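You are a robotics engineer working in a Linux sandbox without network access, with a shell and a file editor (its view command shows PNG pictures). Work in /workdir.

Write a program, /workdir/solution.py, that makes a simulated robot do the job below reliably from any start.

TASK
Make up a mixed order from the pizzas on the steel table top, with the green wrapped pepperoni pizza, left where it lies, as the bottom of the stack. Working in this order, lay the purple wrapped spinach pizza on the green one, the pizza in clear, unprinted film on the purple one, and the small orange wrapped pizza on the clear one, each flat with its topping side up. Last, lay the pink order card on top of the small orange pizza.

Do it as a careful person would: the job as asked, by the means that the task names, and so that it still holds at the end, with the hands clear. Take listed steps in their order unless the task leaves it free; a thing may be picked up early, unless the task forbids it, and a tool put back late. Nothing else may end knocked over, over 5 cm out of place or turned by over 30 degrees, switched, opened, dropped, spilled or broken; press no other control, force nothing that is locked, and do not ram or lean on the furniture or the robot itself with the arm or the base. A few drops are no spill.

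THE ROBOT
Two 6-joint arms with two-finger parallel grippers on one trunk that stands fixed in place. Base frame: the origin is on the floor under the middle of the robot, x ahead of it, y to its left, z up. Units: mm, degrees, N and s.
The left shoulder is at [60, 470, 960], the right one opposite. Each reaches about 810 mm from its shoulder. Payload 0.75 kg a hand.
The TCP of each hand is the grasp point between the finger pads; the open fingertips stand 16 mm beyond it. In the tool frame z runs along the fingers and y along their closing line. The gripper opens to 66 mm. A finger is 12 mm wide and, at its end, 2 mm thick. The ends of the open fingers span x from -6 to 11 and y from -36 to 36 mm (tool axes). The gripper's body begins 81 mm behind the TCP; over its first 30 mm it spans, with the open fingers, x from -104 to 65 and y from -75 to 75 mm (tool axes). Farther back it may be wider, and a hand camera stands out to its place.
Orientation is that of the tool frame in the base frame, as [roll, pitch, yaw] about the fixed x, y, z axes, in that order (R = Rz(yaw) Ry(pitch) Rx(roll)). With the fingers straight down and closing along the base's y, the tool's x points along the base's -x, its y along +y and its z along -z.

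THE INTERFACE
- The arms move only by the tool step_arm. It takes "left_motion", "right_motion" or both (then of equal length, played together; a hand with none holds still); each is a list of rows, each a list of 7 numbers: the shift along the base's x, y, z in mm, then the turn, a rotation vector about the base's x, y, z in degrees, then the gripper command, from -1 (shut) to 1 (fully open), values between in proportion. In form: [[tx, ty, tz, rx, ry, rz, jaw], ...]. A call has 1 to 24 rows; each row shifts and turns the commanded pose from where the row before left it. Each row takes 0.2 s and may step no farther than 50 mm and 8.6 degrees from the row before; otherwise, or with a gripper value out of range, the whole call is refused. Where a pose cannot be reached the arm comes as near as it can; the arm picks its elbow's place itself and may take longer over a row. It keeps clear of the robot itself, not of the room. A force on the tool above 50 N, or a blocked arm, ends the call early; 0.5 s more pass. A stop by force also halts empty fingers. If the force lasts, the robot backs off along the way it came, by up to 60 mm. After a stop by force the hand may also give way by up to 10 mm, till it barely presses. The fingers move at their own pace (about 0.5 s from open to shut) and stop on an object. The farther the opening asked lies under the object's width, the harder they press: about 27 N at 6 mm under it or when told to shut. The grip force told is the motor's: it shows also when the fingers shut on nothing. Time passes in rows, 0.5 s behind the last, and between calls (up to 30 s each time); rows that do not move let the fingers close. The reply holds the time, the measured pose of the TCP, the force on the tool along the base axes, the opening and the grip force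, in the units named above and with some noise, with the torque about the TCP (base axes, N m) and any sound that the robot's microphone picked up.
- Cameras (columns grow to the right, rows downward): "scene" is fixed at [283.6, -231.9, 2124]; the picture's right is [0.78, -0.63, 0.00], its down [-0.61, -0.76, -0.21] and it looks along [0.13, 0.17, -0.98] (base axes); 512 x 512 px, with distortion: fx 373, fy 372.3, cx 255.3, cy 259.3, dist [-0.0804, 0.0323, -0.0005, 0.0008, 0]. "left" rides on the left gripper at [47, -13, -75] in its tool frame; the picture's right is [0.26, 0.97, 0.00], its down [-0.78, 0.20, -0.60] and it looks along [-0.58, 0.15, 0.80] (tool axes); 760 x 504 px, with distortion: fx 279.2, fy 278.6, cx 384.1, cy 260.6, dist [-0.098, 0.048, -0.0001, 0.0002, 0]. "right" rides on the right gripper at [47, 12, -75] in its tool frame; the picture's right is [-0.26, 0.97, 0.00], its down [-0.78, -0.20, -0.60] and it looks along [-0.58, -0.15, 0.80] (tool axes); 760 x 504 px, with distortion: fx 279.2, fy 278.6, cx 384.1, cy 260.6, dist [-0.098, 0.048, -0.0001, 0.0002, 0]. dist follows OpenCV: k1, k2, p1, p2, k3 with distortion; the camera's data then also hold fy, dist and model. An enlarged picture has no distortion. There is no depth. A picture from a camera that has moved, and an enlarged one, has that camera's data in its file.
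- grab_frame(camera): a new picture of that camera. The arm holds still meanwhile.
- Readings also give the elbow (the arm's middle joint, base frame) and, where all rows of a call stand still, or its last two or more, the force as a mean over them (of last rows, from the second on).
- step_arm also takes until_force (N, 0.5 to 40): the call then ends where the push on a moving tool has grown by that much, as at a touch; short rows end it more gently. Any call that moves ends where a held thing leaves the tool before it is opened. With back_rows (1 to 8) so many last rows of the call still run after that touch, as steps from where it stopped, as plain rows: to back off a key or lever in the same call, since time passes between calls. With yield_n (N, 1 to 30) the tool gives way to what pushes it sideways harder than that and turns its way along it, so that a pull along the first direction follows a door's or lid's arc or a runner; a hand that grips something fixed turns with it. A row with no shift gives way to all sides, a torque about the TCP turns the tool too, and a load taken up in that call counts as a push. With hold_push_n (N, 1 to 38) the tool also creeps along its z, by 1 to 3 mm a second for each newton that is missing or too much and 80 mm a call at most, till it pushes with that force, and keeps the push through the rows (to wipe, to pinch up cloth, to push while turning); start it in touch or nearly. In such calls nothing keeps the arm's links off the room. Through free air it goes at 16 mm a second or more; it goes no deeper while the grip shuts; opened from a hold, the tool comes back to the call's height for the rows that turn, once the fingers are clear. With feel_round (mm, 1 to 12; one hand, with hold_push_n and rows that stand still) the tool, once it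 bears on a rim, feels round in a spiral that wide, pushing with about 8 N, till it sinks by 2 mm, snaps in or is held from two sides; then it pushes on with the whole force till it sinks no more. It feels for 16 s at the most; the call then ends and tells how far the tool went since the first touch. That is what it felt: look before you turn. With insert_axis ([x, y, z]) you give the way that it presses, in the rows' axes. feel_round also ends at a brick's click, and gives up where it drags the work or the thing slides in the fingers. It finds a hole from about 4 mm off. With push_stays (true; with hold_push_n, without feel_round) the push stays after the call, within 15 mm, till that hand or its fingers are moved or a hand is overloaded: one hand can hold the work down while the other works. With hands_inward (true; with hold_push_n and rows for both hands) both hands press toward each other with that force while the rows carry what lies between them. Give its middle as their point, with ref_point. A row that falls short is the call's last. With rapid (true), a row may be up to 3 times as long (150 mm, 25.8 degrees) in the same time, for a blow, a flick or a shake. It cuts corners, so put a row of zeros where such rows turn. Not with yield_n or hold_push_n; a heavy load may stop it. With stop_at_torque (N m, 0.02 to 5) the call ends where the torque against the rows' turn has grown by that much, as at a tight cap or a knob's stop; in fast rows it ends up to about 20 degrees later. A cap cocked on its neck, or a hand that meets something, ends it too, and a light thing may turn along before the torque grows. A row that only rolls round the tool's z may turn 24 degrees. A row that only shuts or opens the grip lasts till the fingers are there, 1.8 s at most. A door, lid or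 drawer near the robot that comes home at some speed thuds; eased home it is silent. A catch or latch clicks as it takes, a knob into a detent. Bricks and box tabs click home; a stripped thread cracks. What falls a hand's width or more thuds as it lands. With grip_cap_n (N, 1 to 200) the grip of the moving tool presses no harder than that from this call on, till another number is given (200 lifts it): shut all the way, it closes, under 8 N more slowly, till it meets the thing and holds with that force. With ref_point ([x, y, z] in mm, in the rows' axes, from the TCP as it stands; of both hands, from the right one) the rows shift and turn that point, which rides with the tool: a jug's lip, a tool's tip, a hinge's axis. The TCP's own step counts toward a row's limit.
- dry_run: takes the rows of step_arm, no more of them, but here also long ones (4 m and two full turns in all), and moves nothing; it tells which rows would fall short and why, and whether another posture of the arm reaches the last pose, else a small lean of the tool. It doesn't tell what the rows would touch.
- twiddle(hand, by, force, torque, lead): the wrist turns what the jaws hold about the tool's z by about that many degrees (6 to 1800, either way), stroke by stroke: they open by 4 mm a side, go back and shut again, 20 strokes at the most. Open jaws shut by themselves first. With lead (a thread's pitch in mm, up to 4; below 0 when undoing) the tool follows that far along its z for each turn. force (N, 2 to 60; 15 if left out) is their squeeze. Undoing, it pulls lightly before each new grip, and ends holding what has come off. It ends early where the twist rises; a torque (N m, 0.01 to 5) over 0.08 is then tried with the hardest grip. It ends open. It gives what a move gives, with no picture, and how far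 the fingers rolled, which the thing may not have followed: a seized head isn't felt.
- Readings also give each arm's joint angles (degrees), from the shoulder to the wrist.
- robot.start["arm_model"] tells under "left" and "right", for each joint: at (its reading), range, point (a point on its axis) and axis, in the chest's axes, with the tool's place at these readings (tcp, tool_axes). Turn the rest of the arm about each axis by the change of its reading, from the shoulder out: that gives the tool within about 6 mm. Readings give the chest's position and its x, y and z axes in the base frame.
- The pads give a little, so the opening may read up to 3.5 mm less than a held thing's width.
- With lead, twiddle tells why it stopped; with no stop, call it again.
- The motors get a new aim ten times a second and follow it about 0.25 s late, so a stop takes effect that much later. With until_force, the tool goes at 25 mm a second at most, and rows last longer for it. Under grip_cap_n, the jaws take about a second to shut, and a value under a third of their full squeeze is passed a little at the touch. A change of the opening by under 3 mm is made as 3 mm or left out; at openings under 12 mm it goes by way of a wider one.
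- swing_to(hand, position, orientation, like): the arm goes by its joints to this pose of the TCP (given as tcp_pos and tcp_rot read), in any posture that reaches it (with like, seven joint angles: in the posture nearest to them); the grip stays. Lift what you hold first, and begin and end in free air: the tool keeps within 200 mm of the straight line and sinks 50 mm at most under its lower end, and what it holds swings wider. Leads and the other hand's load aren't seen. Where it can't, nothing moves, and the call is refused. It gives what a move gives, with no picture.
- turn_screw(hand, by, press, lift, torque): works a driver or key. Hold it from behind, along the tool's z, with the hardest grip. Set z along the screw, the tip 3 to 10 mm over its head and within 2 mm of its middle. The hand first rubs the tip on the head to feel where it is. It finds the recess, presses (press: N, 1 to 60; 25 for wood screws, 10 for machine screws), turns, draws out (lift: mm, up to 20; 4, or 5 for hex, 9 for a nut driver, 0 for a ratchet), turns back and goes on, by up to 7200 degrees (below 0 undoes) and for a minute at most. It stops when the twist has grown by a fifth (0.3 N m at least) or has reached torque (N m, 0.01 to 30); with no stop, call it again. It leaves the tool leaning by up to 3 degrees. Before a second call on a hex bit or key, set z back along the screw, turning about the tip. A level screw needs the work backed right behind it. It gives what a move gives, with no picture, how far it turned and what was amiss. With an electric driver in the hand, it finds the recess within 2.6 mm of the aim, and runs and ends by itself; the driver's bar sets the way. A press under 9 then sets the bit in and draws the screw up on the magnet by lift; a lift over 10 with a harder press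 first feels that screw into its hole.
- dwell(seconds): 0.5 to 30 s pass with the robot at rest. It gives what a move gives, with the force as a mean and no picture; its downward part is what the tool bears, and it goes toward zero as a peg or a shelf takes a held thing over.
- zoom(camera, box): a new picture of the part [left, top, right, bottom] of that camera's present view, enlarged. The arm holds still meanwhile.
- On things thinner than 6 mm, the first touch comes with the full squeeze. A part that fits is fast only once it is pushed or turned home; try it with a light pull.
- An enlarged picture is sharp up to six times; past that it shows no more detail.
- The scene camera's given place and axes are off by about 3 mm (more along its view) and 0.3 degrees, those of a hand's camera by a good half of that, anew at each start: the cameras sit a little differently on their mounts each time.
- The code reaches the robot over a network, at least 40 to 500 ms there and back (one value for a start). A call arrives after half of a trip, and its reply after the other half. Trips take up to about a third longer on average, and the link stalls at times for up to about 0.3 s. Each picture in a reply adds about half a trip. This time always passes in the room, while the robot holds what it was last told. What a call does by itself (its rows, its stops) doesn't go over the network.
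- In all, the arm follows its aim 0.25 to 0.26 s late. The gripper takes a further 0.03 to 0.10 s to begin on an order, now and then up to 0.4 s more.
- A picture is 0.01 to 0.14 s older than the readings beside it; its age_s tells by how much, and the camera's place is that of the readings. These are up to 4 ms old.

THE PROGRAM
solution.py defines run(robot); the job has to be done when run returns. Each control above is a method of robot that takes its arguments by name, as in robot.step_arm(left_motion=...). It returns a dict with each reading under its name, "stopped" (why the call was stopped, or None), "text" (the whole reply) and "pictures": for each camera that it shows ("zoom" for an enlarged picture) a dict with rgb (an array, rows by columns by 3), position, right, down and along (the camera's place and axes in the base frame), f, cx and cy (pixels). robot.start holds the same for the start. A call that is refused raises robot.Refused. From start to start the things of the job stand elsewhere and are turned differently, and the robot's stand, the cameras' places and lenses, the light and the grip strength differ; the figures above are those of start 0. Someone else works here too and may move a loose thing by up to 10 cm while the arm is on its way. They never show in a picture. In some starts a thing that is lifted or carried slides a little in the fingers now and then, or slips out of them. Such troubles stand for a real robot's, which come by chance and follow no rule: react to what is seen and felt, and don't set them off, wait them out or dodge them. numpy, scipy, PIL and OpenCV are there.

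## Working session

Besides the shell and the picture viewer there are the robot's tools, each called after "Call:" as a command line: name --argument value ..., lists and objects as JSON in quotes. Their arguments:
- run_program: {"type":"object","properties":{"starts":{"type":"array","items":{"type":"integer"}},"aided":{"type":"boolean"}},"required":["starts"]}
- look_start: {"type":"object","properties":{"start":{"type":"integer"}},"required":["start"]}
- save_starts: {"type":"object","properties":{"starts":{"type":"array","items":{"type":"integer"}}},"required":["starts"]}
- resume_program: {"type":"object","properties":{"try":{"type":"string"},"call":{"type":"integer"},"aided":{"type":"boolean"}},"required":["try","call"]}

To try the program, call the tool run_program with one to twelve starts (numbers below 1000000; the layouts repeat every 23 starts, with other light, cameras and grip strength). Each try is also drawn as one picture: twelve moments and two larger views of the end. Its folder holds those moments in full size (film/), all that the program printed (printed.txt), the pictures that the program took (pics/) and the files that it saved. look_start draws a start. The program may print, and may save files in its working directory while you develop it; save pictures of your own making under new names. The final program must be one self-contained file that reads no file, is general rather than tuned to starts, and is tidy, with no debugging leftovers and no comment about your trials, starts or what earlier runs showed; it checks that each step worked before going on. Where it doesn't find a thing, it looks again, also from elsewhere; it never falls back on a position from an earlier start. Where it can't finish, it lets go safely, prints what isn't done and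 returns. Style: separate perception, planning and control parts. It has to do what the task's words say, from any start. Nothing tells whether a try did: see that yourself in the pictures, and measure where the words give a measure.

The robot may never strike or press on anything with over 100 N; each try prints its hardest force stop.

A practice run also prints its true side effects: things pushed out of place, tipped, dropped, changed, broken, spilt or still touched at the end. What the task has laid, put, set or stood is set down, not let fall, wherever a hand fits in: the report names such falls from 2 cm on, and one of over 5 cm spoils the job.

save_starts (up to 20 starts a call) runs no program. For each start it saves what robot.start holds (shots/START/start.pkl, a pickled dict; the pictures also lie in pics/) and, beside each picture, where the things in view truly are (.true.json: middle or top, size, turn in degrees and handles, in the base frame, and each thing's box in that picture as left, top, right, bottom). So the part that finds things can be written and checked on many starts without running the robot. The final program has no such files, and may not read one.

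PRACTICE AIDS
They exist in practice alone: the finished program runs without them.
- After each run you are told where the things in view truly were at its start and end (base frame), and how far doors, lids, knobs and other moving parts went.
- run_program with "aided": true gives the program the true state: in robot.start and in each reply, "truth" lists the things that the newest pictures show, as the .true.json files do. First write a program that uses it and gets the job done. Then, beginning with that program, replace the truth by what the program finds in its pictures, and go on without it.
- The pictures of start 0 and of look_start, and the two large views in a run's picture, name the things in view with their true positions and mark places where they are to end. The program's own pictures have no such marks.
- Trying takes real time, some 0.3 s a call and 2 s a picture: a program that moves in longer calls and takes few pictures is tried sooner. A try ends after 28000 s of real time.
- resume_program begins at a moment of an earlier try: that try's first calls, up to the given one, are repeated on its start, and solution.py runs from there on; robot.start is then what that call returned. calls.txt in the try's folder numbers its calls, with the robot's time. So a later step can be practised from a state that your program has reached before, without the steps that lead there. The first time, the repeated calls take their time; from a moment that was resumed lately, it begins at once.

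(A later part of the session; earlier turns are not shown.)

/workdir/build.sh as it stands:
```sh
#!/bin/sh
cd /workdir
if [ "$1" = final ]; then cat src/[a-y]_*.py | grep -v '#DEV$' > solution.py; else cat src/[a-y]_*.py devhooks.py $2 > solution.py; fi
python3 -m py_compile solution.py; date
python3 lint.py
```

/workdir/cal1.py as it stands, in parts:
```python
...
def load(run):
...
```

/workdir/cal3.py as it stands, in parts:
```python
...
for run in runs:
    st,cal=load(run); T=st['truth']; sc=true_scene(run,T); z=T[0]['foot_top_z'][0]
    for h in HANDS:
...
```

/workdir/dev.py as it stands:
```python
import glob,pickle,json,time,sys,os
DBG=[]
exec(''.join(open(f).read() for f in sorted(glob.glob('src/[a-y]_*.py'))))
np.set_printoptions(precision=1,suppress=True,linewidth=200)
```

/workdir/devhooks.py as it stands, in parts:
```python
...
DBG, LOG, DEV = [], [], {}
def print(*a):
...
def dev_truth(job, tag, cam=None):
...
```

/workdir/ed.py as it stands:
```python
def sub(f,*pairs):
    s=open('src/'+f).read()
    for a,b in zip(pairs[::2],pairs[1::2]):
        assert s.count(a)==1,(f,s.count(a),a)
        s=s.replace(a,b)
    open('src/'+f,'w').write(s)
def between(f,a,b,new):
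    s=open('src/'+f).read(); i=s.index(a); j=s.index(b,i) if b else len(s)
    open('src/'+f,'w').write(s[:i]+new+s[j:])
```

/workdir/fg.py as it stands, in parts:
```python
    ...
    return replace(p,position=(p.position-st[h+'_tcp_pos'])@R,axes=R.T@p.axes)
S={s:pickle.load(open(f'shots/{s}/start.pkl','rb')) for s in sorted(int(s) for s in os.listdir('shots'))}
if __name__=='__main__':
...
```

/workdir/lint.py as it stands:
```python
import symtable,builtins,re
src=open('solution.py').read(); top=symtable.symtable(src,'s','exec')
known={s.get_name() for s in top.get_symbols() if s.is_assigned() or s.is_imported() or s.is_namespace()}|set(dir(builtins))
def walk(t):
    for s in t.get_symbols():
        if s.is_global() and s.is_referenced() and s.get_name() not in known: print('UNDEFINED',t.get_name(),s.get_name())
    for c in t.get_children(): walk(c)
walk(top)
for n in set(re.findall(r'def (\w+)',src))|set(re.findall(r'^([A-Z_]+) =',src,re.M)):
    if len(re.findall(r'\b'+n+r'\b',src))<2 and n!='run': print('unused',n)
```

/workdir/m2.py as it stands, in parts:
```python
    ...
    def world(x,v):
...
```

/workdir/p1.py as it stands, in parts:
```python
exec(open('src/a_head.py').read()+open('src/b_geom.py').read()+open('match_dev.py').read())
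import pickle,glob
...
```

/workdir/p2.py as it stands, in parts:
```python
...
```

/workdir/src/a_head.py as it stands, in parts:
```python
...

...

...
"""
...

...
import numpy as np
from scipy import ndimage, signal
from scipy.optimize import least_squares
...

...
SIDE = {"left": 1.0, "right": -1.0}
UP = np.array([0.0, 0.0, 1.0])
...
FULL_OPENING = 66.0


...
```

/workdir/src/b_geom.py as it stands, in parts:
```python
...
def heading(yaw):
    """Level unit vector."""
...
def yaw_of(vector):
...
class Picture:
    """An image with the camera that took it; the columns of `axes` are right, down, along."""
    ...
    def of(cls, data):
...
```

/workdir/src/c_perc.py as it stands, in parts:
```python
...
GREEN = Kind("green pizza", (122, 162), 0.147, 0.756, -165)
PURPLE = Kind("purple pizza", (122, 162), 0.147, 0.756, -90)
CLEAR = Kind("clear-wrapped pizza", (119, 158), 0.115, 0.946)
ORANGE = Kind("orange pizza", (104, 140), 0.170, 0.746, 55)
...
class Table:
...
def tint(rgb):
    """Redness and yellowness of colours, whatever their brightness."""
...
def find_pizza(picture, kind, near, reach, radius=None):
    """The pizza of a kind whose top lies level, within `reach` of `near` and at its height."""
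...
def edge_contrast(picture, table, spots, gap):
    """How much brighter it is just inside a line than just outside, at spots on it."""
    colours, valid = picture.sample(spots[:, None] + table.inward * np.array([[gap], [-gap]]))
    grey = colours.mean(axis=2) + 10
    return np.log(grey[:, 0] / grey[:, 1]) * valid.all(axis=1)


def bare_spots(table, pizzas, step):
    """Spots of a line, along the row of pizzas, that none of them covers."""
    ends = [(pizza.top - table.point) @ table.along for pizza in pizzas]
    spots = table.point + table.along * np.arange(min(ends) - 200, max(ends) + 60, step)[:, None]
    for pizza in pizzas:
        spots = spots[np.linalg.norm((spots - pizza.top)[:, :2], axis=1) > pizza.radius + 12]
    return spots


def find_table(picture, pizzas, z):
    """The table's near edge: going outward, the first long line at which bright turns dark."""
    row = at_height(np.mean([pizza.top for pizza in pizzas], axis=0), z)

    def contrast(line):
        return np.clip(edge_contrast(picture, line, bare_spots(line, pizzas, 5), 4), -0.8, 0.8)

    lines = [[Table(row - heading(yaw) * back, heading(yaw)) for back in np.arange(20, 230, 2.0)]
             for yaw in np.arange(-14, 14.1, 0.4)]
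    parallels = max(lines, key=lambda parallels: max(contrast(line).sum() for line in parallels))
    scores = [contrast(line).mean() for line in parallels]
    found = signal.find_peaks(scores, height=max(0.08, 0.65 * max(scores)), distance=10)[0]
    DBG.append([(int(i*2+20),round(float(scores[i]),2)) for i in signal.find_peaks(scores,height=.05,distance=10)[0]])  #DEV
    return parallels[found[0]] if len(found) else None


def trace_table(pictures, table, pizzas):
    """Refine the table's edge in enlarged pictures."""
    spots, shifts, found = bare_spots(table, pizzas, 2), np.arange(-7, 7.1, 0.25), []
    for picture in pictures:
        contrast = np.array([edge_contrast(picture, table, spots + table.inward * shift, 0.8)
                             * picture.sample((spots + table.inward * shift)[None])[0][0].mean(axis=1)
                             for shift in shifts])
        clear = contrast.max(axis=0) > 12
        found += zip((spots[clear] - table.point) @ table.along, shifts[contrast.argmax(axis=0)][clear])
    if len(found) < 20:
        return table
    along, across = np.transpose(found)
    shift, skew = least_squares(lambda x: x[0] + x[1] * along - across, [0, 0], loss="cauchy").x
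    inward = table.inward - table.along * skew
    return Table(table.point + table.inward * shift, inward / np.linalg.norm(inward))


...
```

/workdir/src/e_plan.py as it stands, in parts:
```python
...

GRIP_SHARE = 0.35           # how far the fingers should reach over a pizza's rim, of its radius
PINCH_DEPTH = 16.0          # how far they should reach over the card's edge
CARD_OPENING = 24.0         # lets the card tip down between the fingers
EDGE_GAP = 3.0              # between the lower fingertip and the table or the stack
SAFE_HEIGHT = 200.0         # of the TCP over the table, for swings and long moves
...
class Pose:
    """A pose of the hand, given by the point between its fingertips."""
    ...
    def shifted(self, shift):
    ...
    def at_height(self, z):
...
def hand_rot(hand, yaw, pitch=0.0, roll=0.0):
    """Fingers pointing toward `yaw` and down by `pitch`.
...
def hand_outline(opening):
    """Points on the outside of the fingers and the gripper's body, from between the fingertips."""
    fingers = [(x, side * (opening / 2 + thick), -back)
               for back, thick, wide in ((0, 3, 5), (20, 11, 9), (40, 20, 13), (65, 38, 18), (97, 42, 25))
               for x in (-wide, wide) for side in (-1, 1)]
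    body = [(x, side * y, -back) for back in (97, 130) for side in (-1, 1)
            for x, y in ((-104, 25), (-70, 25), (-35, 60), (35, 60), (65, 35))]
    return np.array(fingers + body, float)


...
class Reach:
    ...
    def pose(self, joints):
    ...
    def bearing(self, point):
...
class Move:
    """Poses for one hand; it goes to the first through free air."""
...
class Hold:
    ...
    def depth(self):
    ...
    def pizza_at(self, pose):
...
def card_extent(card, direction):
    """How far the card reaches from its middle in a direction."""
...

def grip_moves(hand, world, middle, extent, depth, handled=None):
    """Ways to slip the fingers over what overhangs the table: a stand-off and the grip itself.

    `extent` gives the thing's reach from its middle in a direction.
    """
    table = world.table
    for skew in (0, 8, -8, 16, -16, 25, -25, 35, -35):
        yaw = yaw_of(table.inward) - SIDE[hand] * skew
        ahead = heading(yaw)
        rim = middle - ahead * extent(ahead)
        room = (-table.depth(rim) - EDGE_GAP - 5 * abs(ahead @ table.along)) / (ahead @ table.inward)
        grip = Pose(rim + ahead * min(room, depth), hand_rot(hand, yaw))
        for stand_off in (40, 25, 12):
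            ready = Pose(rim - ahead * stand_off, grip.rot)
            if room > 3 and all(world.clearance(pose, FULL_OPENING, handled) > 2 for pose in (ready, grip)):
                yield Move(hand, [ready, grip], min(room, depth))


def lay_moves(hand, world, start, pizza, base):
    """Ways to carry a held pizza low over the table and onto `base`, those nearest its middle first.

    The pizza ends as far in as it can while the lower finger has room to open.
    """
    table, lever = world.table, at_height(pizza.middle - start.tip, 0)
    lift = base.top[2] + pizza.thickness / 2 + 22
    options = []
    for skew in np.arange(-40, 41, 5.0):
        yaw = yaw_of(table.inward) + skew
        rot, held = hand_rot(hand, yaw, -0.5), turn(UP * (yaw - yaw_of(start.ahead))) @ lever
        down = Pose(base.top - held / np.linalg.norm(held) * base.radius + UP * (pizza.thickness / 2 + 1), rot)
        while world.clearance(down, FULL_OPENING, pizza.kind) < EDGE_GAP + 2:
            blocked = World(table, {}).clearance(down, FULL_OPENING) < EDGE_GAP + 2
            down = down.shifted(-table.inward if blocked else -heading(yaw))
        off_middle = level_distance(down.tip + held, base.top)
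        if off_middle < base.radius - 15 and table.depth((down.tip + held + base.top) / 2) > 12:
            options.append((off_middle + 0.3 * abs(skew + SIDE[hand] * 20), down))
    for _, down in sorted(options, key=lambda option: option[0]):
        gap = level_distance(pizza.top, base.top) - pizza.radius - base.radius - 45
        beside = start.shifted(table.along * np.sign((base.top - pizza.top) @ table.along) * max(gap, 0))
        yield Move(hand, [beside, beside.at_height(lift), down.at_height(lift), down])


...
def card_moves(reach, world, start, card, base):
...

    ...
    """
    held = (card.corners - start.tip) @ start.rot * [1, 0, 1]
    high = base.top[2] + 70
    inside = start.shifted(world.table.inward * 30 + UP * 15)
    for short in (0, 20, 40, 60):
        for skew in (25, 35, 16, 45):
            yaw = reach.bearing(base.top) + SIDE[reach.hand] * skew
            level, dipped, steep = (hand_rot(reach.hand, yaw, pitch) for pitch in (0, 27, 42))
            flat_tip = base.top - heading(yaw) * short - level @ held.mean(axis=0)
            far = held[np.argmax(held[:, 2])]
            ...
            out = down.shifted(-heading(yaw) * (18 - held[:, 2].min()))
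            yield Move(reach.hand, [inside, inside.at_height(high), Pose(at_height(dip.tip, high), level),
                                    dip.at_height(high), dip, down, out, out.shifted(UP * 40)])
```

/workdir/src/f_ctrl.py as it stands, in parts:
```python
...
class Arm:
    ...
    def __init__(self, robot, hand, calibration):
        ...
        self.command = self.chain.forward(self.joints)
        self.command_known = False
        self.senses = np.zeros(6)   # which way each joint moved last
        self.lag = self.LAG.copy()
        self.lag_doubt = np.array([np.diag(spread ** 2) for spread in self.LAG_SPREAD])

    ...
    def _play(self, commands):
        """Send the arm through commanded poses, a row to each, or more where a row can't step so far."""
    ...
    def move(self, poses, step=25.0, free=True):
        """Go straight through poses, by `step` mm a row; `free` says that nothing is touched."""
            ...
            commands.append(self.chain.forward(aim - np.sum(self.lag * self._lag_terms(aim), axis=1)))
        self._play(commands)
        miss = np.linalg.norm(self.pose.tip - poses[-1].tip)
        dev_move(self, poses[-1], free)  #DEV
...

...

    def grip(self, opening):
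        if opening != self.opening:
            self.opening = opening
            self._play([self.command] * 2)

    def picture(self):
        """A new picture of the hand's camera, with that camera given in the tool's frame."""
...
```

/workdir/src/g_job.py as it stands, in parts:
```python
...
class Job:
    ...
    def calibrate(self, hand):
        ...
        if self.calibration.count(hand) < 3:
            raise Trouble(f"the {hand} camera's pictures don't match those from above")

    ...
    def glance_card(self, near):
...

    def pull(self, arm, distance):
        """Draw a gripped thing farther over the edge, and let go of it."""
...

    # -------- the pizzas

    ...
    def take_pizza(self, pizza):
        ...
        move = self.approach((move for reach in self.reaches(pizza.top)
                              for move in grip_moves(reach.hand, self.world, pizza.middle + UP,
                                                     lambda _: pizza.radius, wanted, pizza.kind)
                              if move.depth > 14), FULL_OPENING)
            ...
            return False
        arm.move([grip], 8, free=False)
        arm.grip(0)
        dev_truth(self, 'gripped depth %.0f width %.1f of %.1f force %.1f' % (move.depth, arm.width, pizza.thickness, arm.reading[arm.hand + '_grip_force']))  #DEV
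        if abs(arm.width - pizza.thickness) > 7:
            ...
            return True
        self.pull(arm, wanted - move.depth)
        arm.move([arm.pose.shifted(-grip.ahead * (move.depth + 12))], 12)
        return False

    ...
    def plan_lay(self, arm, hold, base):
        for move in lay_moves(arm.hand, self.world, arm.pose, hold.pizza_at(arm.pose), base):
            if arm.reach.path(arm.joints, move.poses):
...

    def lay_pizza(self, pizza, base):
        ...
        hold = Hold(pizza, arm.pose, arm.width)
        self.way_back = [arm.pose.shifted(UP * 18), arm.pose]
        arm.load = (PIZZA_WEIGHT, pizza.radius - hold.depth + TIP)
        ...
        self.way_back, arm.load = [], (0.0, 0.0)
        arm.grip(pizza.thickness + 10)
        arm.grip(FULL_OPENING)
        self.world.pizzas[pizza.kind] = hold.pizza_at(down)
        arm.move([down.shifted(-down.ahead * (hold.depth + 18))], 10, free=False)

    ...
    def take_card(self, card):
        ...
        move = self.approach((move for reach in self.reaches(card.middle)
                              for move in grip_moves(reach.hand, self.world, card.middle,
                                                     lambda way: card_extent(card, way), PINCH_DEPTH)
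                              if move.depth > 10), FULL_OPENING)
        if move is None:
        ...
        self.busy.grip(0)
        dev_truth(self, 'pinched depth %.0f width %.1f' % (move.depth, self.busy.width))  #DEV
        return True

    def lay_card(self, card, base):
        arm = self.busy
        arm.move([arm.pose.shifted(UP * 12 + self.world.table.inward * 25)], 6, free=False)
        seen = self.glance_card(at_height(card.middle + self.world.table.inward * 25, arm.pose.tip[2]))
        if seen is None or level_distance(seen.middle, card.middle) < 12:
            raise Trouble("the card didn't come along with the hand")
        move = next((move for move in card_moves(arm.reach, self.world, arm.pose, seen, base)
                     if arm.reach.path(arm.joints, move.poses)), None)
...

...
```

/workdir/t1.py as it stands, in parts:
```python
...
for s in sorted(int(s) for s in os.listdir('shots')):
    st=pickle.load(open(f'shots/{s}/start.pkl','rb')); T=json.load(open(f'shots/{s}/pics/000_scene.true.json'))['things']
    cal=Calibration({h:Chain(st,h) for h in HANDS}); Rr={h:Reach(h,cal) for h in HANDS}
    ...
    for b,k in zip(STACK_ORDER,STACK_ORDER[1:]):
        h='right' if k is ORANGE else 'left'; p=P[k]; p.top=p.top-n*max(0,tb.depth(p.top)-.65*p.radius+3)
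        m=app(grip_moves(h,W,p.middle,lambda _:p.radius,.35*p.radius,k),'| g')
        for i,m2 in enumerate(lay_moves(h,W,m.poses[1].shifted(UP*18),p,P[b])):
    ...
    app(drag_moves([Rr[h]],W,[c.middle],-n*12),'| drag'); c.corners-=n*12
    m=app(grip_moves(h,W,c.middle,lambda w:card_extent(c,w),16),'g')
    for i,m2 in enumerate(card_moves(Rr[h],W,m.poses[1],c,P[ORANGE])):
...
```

View /workdir/pics/v.png

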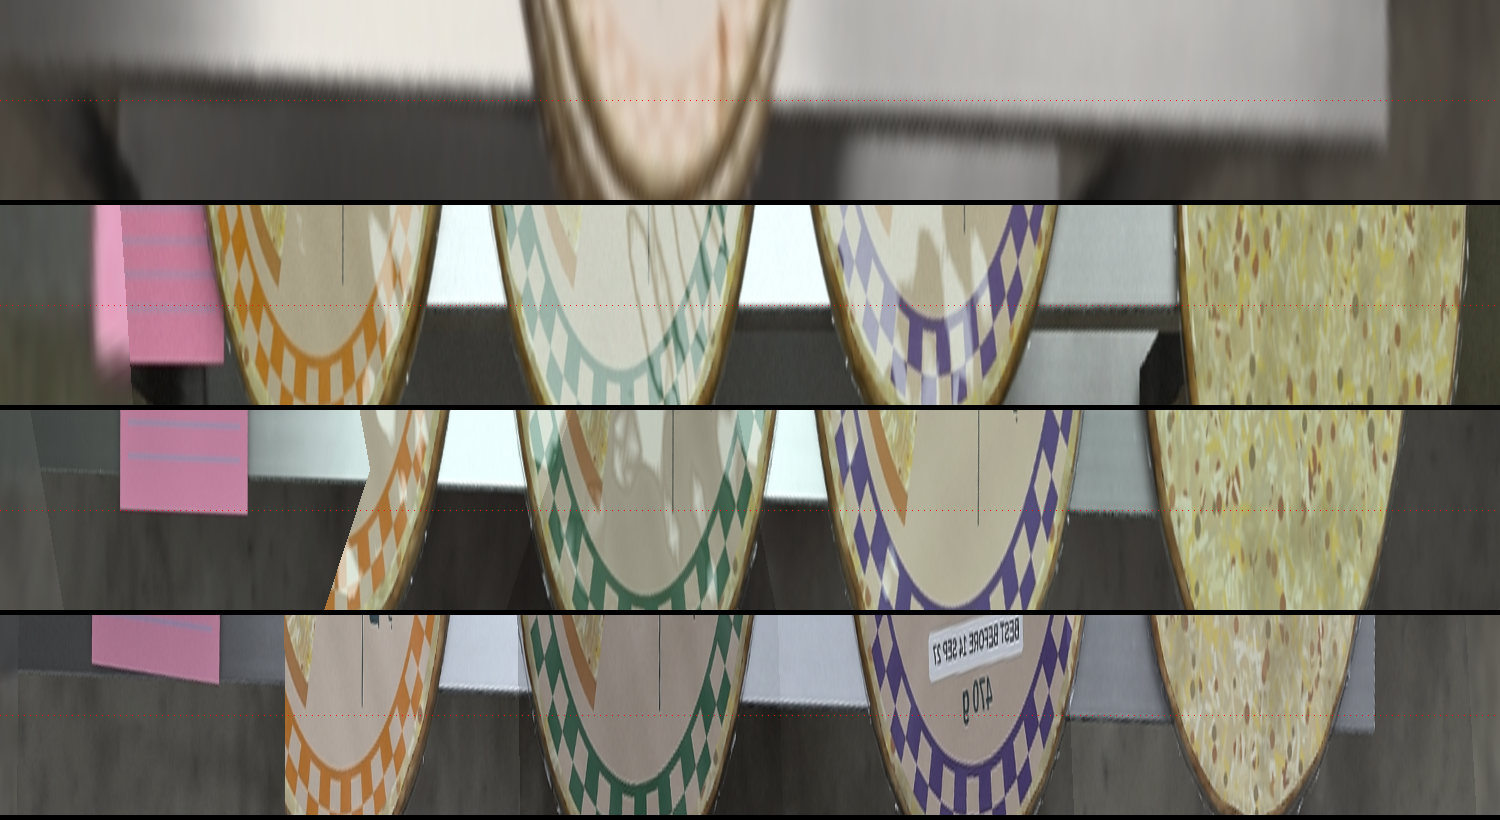

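```bash
cd /workdir && python3 - <<'E'
from ed import *
sub('a_head.py','from scipy import ndimage, signal','from scipy import ndimage, signal, stats')
sub('c_perc.py','bare_spots(line, pizzas, 5), 4), -0.8, 0.8)','bare_spots(line, pizzas, 5), 3), -0.8, 0.8)',
 'np.clip(edge_contrast(picture, line, bare_spots(line, pizzas, 5), 3), -0.8, 0.8)','np.tanh(edge_contrast(picture, line, bare_spots(line, pizzas, 5), 3))',
 'np.arange(-7, 7.1, 0.25), []','np.arange(-10, 10.1, 0.25), []',
 '''    shift, skew = least_squares(lambda x: x[0] + x[1] * along - across, [0, 0], loss="cauchy").x
''','''    skew, shift = least_squares(lambda line: np.polyval(line, along) - across,
                                tuple(stats.siegelslopes(across, along)), x_scale=[1e-3, 1], loss="cauchy").x
''')
sub('e_plan.py','GRIP_SHARE = 0.35 ','GRIP_SHARE = 0.45 ',
 '((-104, 25), (-70, 25), (-35, 60), (35, 60), (65, 35))','((-104, 30), (-70, 30), (-35, 75), (35, 75), (65, 35))',
 'lift = base.top[2] + pizza.thickness / 2 + 22','lift = base.top[2] + pizza.thickness / 2 + 28',
 '''        yield Move(hand, [beside, beside.at_height(lift), down.at_height(lift), down])''',
 '''        above = Pose(at_height(down.tip, lift), hand_rot(hand, yaw, CARRY_PITCH))
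        yield Move(hand, [beside, beside.at_height(lift), above, down])''',
 'EDGE_GAP = 3.0 ','CARRY_PITCH = -3.0          # a carried pizza droops, so the fingers point up a little\nEDGE_GAP = 3.0 ',
 'def grip_moves(hand, world, middle, extent, depth, handled=None):','def grip_moves(hand, world, middle, extent, depth, gap, handled=None):',
 '(-table.depth(rim) - EDGE_GAP - 5','(-table.depth(rim) - gap - 5',
 '''    `extent` gives the thing's reach from its middle in a direction.
''','''    `extent` gives the thing's reach from its middle in a direction; the fingertips stay `gap`
    short of the table.
''',
 '''    high = base.top[2] + 70
    inside = start.shifted(world.table.inward * 30 + UP * 15)
''','''    high = base.top[2] + 70
    raised = Pose(at_height(start.tip, high), hand_rot(reach.hand, yaw_of(start.ahead), 27))
''','''            level, dipped, steep = (hand_rot(reach.hand, yaw, pitch) for pitch in (0, 27, 42))
''','''            level, dipped, steep = (hand_rot(reach.hand, yaw, pitch) for pitch in (0, 27, 42))
''','''            yield Move(reach.hand, [inside, inside.at_height(high), Pose(at_height(dip.tip, high), level),
                                    dip.at_height(high), dip, down, out, out.shifted(UP * 40)])''',
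'''            yield Move(reach.hand, [raised, dip.at_height(high), dip, down, out, out.shifted(UP * 40)])''')
sub('f_ctrl.py','''        self.command_known = False
''','''        self.command_known = False
        self.aim = self.pose        # where the last move was to end
''','''        self._play(commands)
''','''        self.aim = poses[-1]
        self._play(commands)
''','''    def grip(self, opening):
        if opening != self.opening:
            self.opening = opening
            self._play([self.command] * 2)
''','''    def grip(self, *openings):
        """Take the fingers through openings, one after the other."""
        for opening in openings:
            if opening != self.opening:
                self.opening = opening
                self._play([self.command])
''')
sub('g_job.py','pizza.middle + UP,','pizza.middle + UP * 5,','lambda _: pizza.radius, wanted, pizza.kind)','lambda _: pizza.radius, wanted, EDGE_GAP, pizza.kind)',
'''        arm.move([grip], 8, free=False)
        arm.grip(0)
''','''        arm.move([grip], 8, free=False)
        arm.grip(pizza.thickness + 8, pizza.thickness + 2, 0)
''','''        self.pull(arm, wanted - move.depth)
        arm.move([arm.pose.shifted(-grip.ahead * (move.depth + 12))], 12)
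''','''        self.pull(arm, wanted - move.depth + 1, move.depth)
''','''[arm.pose.shifted(UP * 18), arm.pose]''','''[Pose(arm.aim.tip + UP * 15, hand_rot(arm.hand, yaw_of(arm.aim.ahead), CARRY_PITCH)), arm.aim]''',
'''self.world, arm.pose, hold.pizza_at(arm.pose), base)''','''self.world, arm.aim, hold.pizza_at(arm.aim), base)''',
'''        arm.grip(pizza.thickness + 10)
        arm.grip(FULL_OPENING)
''','''        arm.grip(pizza.thickness + 10, FULL_OPENING)
''','''lambda way: card_extent(card, way), PINCH_DEPTH)
                              if move.depth > 10)''','''lambda way: card_extent(card, way), PINCH_DEPTH, 1.0)
                              if move.depth > 5)''','self.world, card.middle,\n','self.world, card.middle + UP * 2,\n',
'''        dev_truth(self, 'pinched depth %.0f width %.1f' % (move.depth, self.busy.width))  #DEV
        return True
''','''        dev_truth(self, 'pinched depth %.0f width %.1f' % (move.depth, self.busy.width))  #DEV
        if move.depth > PINCH_DEPTH - 3:
            return True
        self.pull(self.busy, PINCH_DEPTH - move.depth + 3, move.depth)
        return False
''','''        arm.move([arm.pose.shifted(UP * 12 + self.world.table.inward * 25)], 6, free=False)
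        seen = self.glance_card(at_height(card.middle + self.world.table.inward * 25, arm.pose.tip[2]))
''','''        shift = heading(yaw_of(base.top - card.middle)) * 40 + self.world.table.inward * 15 + UP * 15
        arm.move([arm.aim.shifted(UP * 8), arm.aim.shifted(shift)], 6, free=False)
        seen = self.glance_card(card.middle + shift)
''','self.world, arm.pose, seen, base)','self.world, arm.pose, seen, base)')
between('g_job.py','    def pull(','    # -------- the pizzas','''    def pull(self, arm, distance, depth):
        """Draw a thing that is gripped `depth` deep farther over the edge, and leave it there."""
        arm.move([arm.aim.shifted(-self.world.table.inward * distance)], 4, free=False)
        arm.grip(arm.width + 4, arm.width + 10, arm.width + 16, FULL_OPENING)
        arm.move([arm.aim.shifted(-arm.aim.ahead * (depth + 12))], 12)

''')
E
sed -i 's/\.35\*p.radius,k)/GRIP_SHARE*p.radius,3,k)/; s/\.65\*p.radius/(1-GRIP_SHARE)*p.radius/; s/card_extent(c,w),16)/card_extent(c,w),16,1)/' t1.py; python3 t1.py | sed 's/v[lr][0-9S]* //g'; python3 p2.py | sed 's/.*\(\[(.*)\] |\)/\1/' | cut -c1-70; ./build.sh
```

```text
0: restl0S restr0S | gl0 FAIL purple pizza [ 47.6  33.2 121.4  47.4 -72.2  71.6] [(array([506.9, 205.6, 925.2]), -3), (array([506.9, 205.6, 956.8]), -3), (array([ 457.8, -196.1,  956.8]), 37), (array([ 457.8, -196.1,  929.8]), 37)]
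0: restl0S restr0S | gl0 | gl1 lay0 -23 pushl0 | gr0 lay2 22 pushr0 restr0S | dragr0S gr0S card 15 None 1s
1: restl0S restr0S | gl0S FAIL purple pizza [ 53.   39.8 105.7  59.9 -71.   60.6] [(array([521.2, 152. , 922.9]), 2), (array([521.2, 152. , 955.1]), 2), (array([ 518.3, -259.1,  955.1]), 42), (array([ 518.3, -259.1,  928.1]), 42)]
1: restl0S restr0S | gl0S | gl2 lay0 -18 pushl0 | gr0 lay0 22 pushr0 restr0S | dragr0S gr0S card 15 None 1s
2: restl0S restr0S | gl0 FAIL purple pizza [ 47.5  37.2 112.1  47.8 -68.3  67.8] [(array([533.3, 173.4, 923.3]), -4), (array([533.3, 173.4, 952.7]), -4), (array([ 488.4, -188.1,  952.7]), 36), (array([ 488.4, -188.1,  925.7]), 36)]
2: restl0S restr0S | gl0 | gl0 lay0 -24 pushl0 | gr0 lay0 16 pushr0 restr0S | dragr0S gr0S card 15 None 1s
5: restl0S restr0S | gl0S FAIL purple pizza [ 43.   30.9 122.3  50.2 -72.1  69.7] [(array([524.1, 252.5, 937.1]), 4), (array([524.1, 252.5, 968.9]), 4), (array([ 526.9, -147.3,  968.9]), 44), (array([ 526.9, -147.3,  941.9]), 44)]
5: restl0S restr0S | gl0S | gl0 lay0 -16 pushl0 | gr0 lay3 34 pushr1 restr0S | dragr1S gr0S card 15 None 1s
6: restl0S restr0S | gl0 FAIL purple pizza [ 46.8  35.4 116.9  46.2 -70.   70.4] [(array([523.1, 191.4, 922.3]), -4), (array([523.1, 191.4, 953.7]), -4), (array([ 469.8, -207.8,  953.7]), 36), (array([ 469.8, -207.8,  926.7]), 36)]
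6: restl0S restr0S | gl0 | gl0 lay0 -24 pushl0 | gr0 lay0 16 pushr1 restr0S | dragr0S gr0S card 15 None 1s
7: restl0S restr0 | gl0 FAIL purple pizza [ 36.4  39.9 106.4  40.5 -63.1  68.9] [(array([601.3, 226. , 920. ]), -1), (array([601.3, 226. , 952. ]), -1), (array([ 575.8, -183.2,  952. ]), 39), (array([ 575.8, -183.2,  925. ]), 39)]
7: restl0S restr0 | gl0 | gl0 lay0 -21 pushl0 | gr0 lay6 34 push:NONE restr0 | dragr1S gr0S card 15 None 2s
8: restl0S restr0S | gl0S FAIL purple pizza [ 51.6  39.3 106.7  57.6 -70.1  61.9] [(array([526.7, 157.4, 923.3]), 1), (array([526.7, 157.4, 954.7]), 1), (array([ 510.7, -245.4,  954.7]), 41), (array([ 510.7, -245.4,  927.7]), 41)]
8: restl0S restr0S | gl0S | gl2 lay0 -19 pushl0 | gr0 lay0 21 pushr0 restr0S | dragr0S gr0S card 15 None 1s
9: restl0S restr0S | gl0 FAIL purple pizza [ 34.5  37.8 108.2  33.2 -60.5  72.1] [(array([603. , 221.6, 930.1]), -6), (array([603. , 221.6, 959.9]), -6), (array([ 542.1, -147.8,  959.9]), 34), (array([ 542.1, -147.8,  932.9]), 34)]
9: restl0S restr0S | gl0 | gl0 lay0 -26 pushl0 | gr0 lay13 34 push:NONE restr0 | dragr0S gr0S card 15 None 2s
12: restl0S restr0S | gl0S FAIL purple pizza [ 50.9  36.6 112.1  55.2 -70.9  64.7] [(array([517. , 173. , 927.3]), 0), (array([517. , 173. , 956.7]), 0), (array([ 491.9, -214. ,  956.7]), 40), (array([ 491.9, -214. ,  929.7]), 40)]
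12: restl0S restr0S | gl0S | gl0 lay0 -20 pushl0 | gr0 lay0 20 pushr0 restr0S | dragr0S gr0S card 15 None 1s
13: restl0S restr0S | gl0S FAIL purple pizza [ 52.9  45.8  92.3  62.3 -67.4  53.8] [(array([551.4, 113.2, 921.1]), 2), (array([551.4, 113.2, 950.9]), 2), (array([ 541.2, -261.3,  950.9]), 42), (array([ 541.2, -261.3,  923.9]), 42)]
13: restl0S restr0S | gl0S | gl0 lay0 -18 pushl0 | gr0 lay0 22 pushr0 restr0S | dragr1S gr0S card 15 None 1s
14: restl0S restr0S | gl0S FAIL purple pizza [ 43.2  35.4 112.8  42.7 -65.5  69. ] [(array([550.6, 172.2, 933.2]), -5), (array([550.6, 172.2, 962.8]), -5), (array([ 498.7, -226. ,  962.8]), 35), (array([ 498.7, -226. ,  935.8]), 35)]
14: restl0S restr0S | gl0S | gl0 lay0 -25 pushl0 | gr0 lay2 20 pushr1 restr0S | dragr0S gr0S card 15 None 1s
15: restl0S restr0S | gl0S FAIL purple pizza [ 44.8  31.5 124.4  50.4 -74.   71.6] [(array([509.6, 248.4, 929.1]), 3), (array([509.6, 248.4, 958.9]), 3), (array([ 511.2, -135.8,  958.9]), 43), (array([ 511.2, -135.8,  931.9]), 43)]
15: restl0S restr0S | gl0S | gl0 lay0 -17 pushl0 | gr0 lay3 33 pushr1 restr0 | dragr0S gr0S card 15 None 1s
16: restl0S restr0S | gl0S FAIL purple pizza [ 37.5  33.9 115.2  40.7 -65.6  70.4] [(array([569.8, 240.5, 936.3]), -1), (array([569.8, 240.5, 965.7]), -1), (array([ 541.4, -123.2,  965.7]), 39), (array([ 541.4, -123.2,  938.7]), 39)]
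16: restl0S restr0S | gl0S | gl0 lay0 -21 pushl0 | gr0 lay6 34 push:NONE restr0S | dragr0S gr0S card 15 None 2s
18: restl0S restr0S | gl0S FAIL purple pizza [ 44.4  29.6 125.6  50.1 -73.4  71.2] [(array([508.3, 253.1, 937. ]), 3), (array([508.3, 253.1, 969. ]), 3), (array([ 503.3, -147.1,  969. ]), 43), (array([ 503.3, -147.1,  942. ]), 43)]
18: restl0S restr0S | gl0S | gl0S lay0 -17 pushl0 | gr0 lay2 28 pushr1 restr0S | dragr0S gr0S card 15 None 1s
19: restl0S restr0S | gl0S FAIL purple pizza [ 54.6  37.1 107.3  60.  -70.2  59.6] [(array([509., 141., 938.]), 0), (array([509., 141., 970.]), 0), (array([ 500., -260.,  970.]), 40), (array([ 500., -260.,  943.]), 40)]
19: restl0S restr0S | gl0S | gl3S lay0 -20 pushl0 | gr0 lay0 20 pushr0 restr0S | dragr0S gr0S card 15 None 1s
[(76, 0.45), (128, 0.23)] | edge 0.2 -6.1 [ 4.  -2.5 -1. ] [55, 56, 10
[(28, 0.1), (82, 0.35), (122, 0.27)] | edge 0.0 -15.5 [-1.2  5.7 -2. ]
[(82, 0.47)] | edge -0.8 -5.9 [-1.7 -3.8 -2. ] [48, 50, 41, 39]
[(24, 0.2), (90, 0.54)] | edge -0.8 -2.9 [-5.4 -7.8 -2. ] [58, 55, 58,
[(72, 0.54)] | edge -0.8 -2.0 [  2.6 -12.6  -1. ] [60, 56, 113, 36]
[(22, 0.24), (84, 0.5)] | edge -0.6 -5.3 [-9.8  1.5 -2. ] [39, 49, 109
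[(76, 0.39)] | edge -0.6 -0.1 [ 5.8 -9.2 -1. ] [56, 53, 108, 33]
[(22, 0.15), (84, 0.41)] | edge 0.0 -7.2 [-3.1 -4.2 -1. ] [50, 46, 42,
[(84, 0.45)] | edge -0.4 -1.8 [-1.3  1.3 -2. ] [47, 49, 40, 37]
[(70, 0.54)] | edge 0.0 -4.2 [ 9.  -6.8 -2. ] [53, 48, 97, 41]
[(22, 0.18), (88, 0.46)] | edge -1.0 -3.0 [-0.5 -4.9 -2. ] [43, 46, 32
[(22, 0.23), (88, 0.43)] | edge -0.6 -2.8 [-2.2 -3.7 -2. ] [51, 45, 29
[(82, 0.4)] | edge -0.6 -5.2 [ -7.5 -20.   -2. ] [48, 49, 46, 37]
[(76, 0.36), (132, 0.06)] | edge -0.6 -2.4 [  6.5 -26.   -2. ] [59, 54
[(24, 0.09), (86, 0.55), (220, 0.26)] | edge 0.4 -4.4 [ 1.8 -1.2 -2. ]
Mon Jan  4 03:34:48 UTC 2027
```

```bash
cd /workdir && python3 - <<'E'
from ed import *
sub('c_perc.py','''    """How much brighter it is just inside a line than just outside, at spots on it."""''','''    """How much brighter it is just inside a line than just outside, at those spots on it that are steel grey."""''',
'''    return np.log(grey[:, 0] / grey[:, 1]) * valid.all(axis=1)''','''    redness = tint(colours[:, 0])[:, 0]
    return np.log(grey[:, 0] / grey[:, 1]) * valid.all(axis=1) * (redness < np.median(redness) + 0.12)''')
sub('e_plan.py','hand_rot(hand, yaw, CARRY_PITCH)','hand_rot(hand, yaw_of(down.ahead), CARRY_PITCH)',
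'''    high = base.top[2] + 70
    raised = Pose(at_height(start.tip, high), hand_rot(reach.hand, yaw_of(start.ahead), 27))
''','''    high = base.top[2] + 90
''','''            yield Move(reach.hand, [raised,''','''            raised = Pose(at_height(start.tip, high),
                          hand_rot(reach.hand, reach.bearing(start.tip) + SIDE[reach.hand] * skew / 2))
            yield Move(reach.hand, [start.shifted(UP * 80), raised,''')
E
python3 t1.py | sed 's/v[lr][0-9S]* //g'; python3 p2.py | sed 's/.*| edge//' | cut -c1-11 | tr '\n' ';'; ./build.sh
```

```text
0: restl0S restr0S | gl0 lay0 -23 pushl0 | gl1S lay0 -23 pushl0 | gr0 lay0 17 pushr0 restr0 | dragr0S gr0S card 0 [ 46.  20.  78. 143. -46. -36.] 1s
1: restl0S restr0S | gl0S lay0 -18 pushl0 | gl2 lay0 -18 pushl0 | gr0 lay0 22 pushr0 restr0 | dragr0S gr0S card 0 [ 39.  25.  72. 144. -48. -39.] 1s
2: restl0S restr0S | gl0 lay0 -24 pushl0 | gl0 lay0 -24 pushl0 | gr0 lay0 16 pushr0 restr0 | dragr0S gr0S card 0 [ 45.  24.  75. 143. -46. -37.] 1s
5: restl0S restr0S | gl0S lay0 -16 pushl0 | gl0 lay0 -16 pushl0 | gr0 lay0 24 pushr0 restr0 | dragr1S gr0S card 2 [ 43.  36.  49. 159. -51. -61.] 1s
6: restl0S restr0S | gl0 lay0 -24 pushl0 | gl0 lay0 -24 pushl0 | gr0 lay0 16 pushr0 restr0 | dragr0S gr0S card 0 [ 44.  21.  78. 142. -46. -36.] 1s
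7: restl0S restr0 | gl0 lay0 -21 pushl0 | gl0 lay0 -21 pushl0 | gr0 lay0 19 pushr0 restr0 | dragr1S gr0S card 6 [ 38.  38.  50. 158. -49. -59.] 1s
8: restl0S restr0S | gl0S lay0 -19 pushl0 | gl2 lay0 -19 pushl0 | gr0 lay0 21 pushr0 restr0 | dragr0S gr0S card 0 [ 40.  24.  74. 144. -47. -38.] 1s
9: restl0S restr0S | gl0 lay0 -26 pushl0 | gl0 lay0 -26 pushl0 | gr0 lay0 14 pushr0 restr0S | dragr0S gr0S card 0 [ 43.  41.  43. 150. -57. -48.] 1s
12: restl0S restr0S | gl0S lay0 -20 pushl0 | gl0 lay0 -20 pushl0 | gr0 lay0 20 pushr0 restr0 | dragr0S gr0S card 0 [ 44.  21.  78. 142. -46. -36.] 0s
13: restl0S restr0S | gl0S lay0 -18 pushl0 | gl0 lay0 -18 pushl0 | gr0 lay0 22 pushr0 restr0 | dragr1S gr0S card 0 [ 38.  26.  72. 144. -47. -38.] 1s
14: restl0S restr0S | gl0S lay0 -25 pushl0 | gl0 lay0 -25 pushl0 | gr0 lay0 15 pushr0 restr0 | dragr0S gr0S card 0 [ 41.  21.  76. 143. -47. -37.] 1s
15: restl0S restr0S | gl0S lay0 -17 pushl0 | gl0 lay0 -17 pushl0 | gr0 lay0 23 pushr0 restr0 | dragr0S gr0S card 0 [ 47.  35.  54. 148. -53. -45.] 1s
16: restl0S restr0S | gl0S lay0 -21 pushl0 | gl0 lay0 -21 pushl0 | gr0 lay0 19 pushr0 restr0S | dragr0S gr0S card 2 [ 42.  40.  45. 159. -51. -61.] 1s
18: restl0S restr0S | gl0S lay0 -17 pushl0 | gl0S lay0 -17 pushl0 | gr0 lay0 23 pushr0 restr0S | dragr0S gr0S card 0 [ 47.  36.  50. 149. -56. -47.] 1s
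19: restl0S restr0S | gl0S lay0 -20 pushl0 | gl3S lay0 -20 pushl0 | gr0 lay0 20 pushr0 restr0 | dragr0S gr0S card 0 [ 40.  21.  75. 144. -48. -39.] 1s
 0.2 -8.1 [; 0.0 -15.5 ; -0.4 -11.6; -0.4 -6.8 ; 0.4 -10.6 ; -0.2 -9.2 ;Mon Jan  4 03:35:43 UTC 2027Traceback (most recent call last):
  File "/workdir/p2.py", line 10, in <module>
    c=find_card(pic,np.array([680,50,tb.z]),(260,760),.5)
                                     ^^^^
AttributeError: 'NoneType' object has no attribute 'z'
```

```bash
cd /workdir && cat > p3.py <<'E'
exec(open('dev.py').read())
for s in sorted(int(s) for s in os.listdir('shots')):
    st=pickle.load(open(f'shots/{s}/start.pkl','rb')); T=json.load(open(f'shots/{s}/pics/000_scene.true.json'))['things']
    pic=Picture.of(st['pictures']['scene'])
    P=[find_pizza(pic,k,at_height(t['centre'],t['foot_top_z'][1]),40) for k,t in zip((PURPLE,GREEN,CLEAR,ORANGE),T)]
    tb=find_table(pic,P,T[0]['foot_top_z'][0]); print(s,DBG[-1],tb and round(yaw_of(tb.inward)-T[4]['yaw']-90,1))
    if not tb:
        row=at_height(np.mean([p.top for p in P],0),T[0]['foot_top_z'][0]); n=heading(T[4]['yaw']+90)
        for b in range(20,100,6):
            l=Table(row-n*b,n); c=edge_contrast(pic,l,bare_spots(l,P,5),3); print(b,len(c),np.tanh(c).mean().round(2))
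E
python3 p3.py
```

```text
0 [(76, 0.38), (128, 0.23)] 0.2
1 [(82, 0.35), (122, 0.27)] 0.0
2 [(24, 0.18), (80, 0.48)] -0.4
5 [(28, 0.2), (90, 0.43)] -0.4
6 [(76, 0.46)] 0.4
7 [(26, 0.25), (84, 0.46)] -0.2
8 [(72, 0.05), (220, 0.08)] None
20 17 0.09
26 18 -0.21
32 20 -0.07
38 22 0.0
44 25 -0.01
50 26 -0.01
56 31 -0.01
62 34 -0.0
68 38 0.01
74 44 0.28
80 50 0.09
86 56 -0.01
92 63 -0.01
98 71 0.0
9 [(26, 0.15), (82, 0.38)] 0.4
12 [(84, 0.39)] 0.4
13 [(70, 0.5)] 0.4
14 [(28, 0.08), (88, 0.44)] -0.2
15 [(30, 0.21), (86, 0.43)] 0.2
16 [(80, 0.37)] 0.2
18 [(74, 0.33), (134, 0.06)] 0.2
19 [(84, 0.5), (220, 0.26)] 0.4
```

View /workdir/shots/8/pics/000_scene.png

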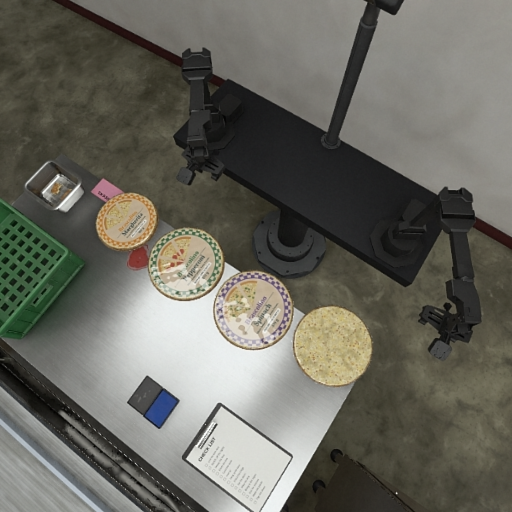

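```bash
cd /workdir && python3 - <<'E'
from ed import *
sub('c_perc.py','''at those spots on it that are steel grey."""''','''at those spots on it that aren't reddish."""''',
'redness = tint(colours[:, 0])[:, 0]','redness = tint(colours)[..., 0].max(axis=1)',
'np.arange(min(ends) - 200, max(ends) + 60, step)','np.arange(min(ends), max(ends), step)',
'''Spots of a line, along the row of pizzas, that none of them covers.''','''Spots of a line in the gaps of the row of pizzas.''',
'redness < np.median(redness) + 0.12','redness < tint(picture.rgb[::8, ::8].mean(axis=(0, 1)))[0] + 0.15')
between('c_perc.py','    def contrast(line):','    found = signal','''    def score(line):
        spots = bare_spots(line, pizzas, 5)
        return np.tanh(edge_contrast(picture, line, spots, 3)).sum() / (len(spots) + 10) if len(spots) else 0

    lines = [[Table(row - heading(yaw) * back, heading(yaw)) for back in np.arange(20, 200, 2.0)]
             for yaw in np.arange(-14, 14.1, 0.4)]
    scores, parallels = max((([score(line) for line in parallels], parallels) for parallels in lines),
                            key=lambda scored: max(scored[0]))
''')
E
time python3 p3.py; ./build.sh
```

```text
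0 [(74, 0.49), (128, 0.18)] 0.2
1 [(82, 0.4), (122, 0.28)] 0.0
2 [(80, 0.55)] -0.4
5 [(90, 0.52)] -0.4
6 [(76, 0.57)] 0.4
7 [(84, 0.54)] -0.2
8 [(76, 0.38)] 0.2
9 [(82, 0.45)] 0.4
12 [(82, 0.47)] 0.0
13 [(70, 0.6)] 0.4
14 [(88, 0.5)] -0.2
15 [(86, 0.5)] 0.2
16 [(80, 0.43)] 0.2
18 [(74, 0.4), (134, 0.06)] 0.2
19 [(84, 0.56)] 0.4
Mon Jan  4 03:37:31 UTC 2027
real	0m43.994s
user	0m43.739s
sys	0m0.384s
```

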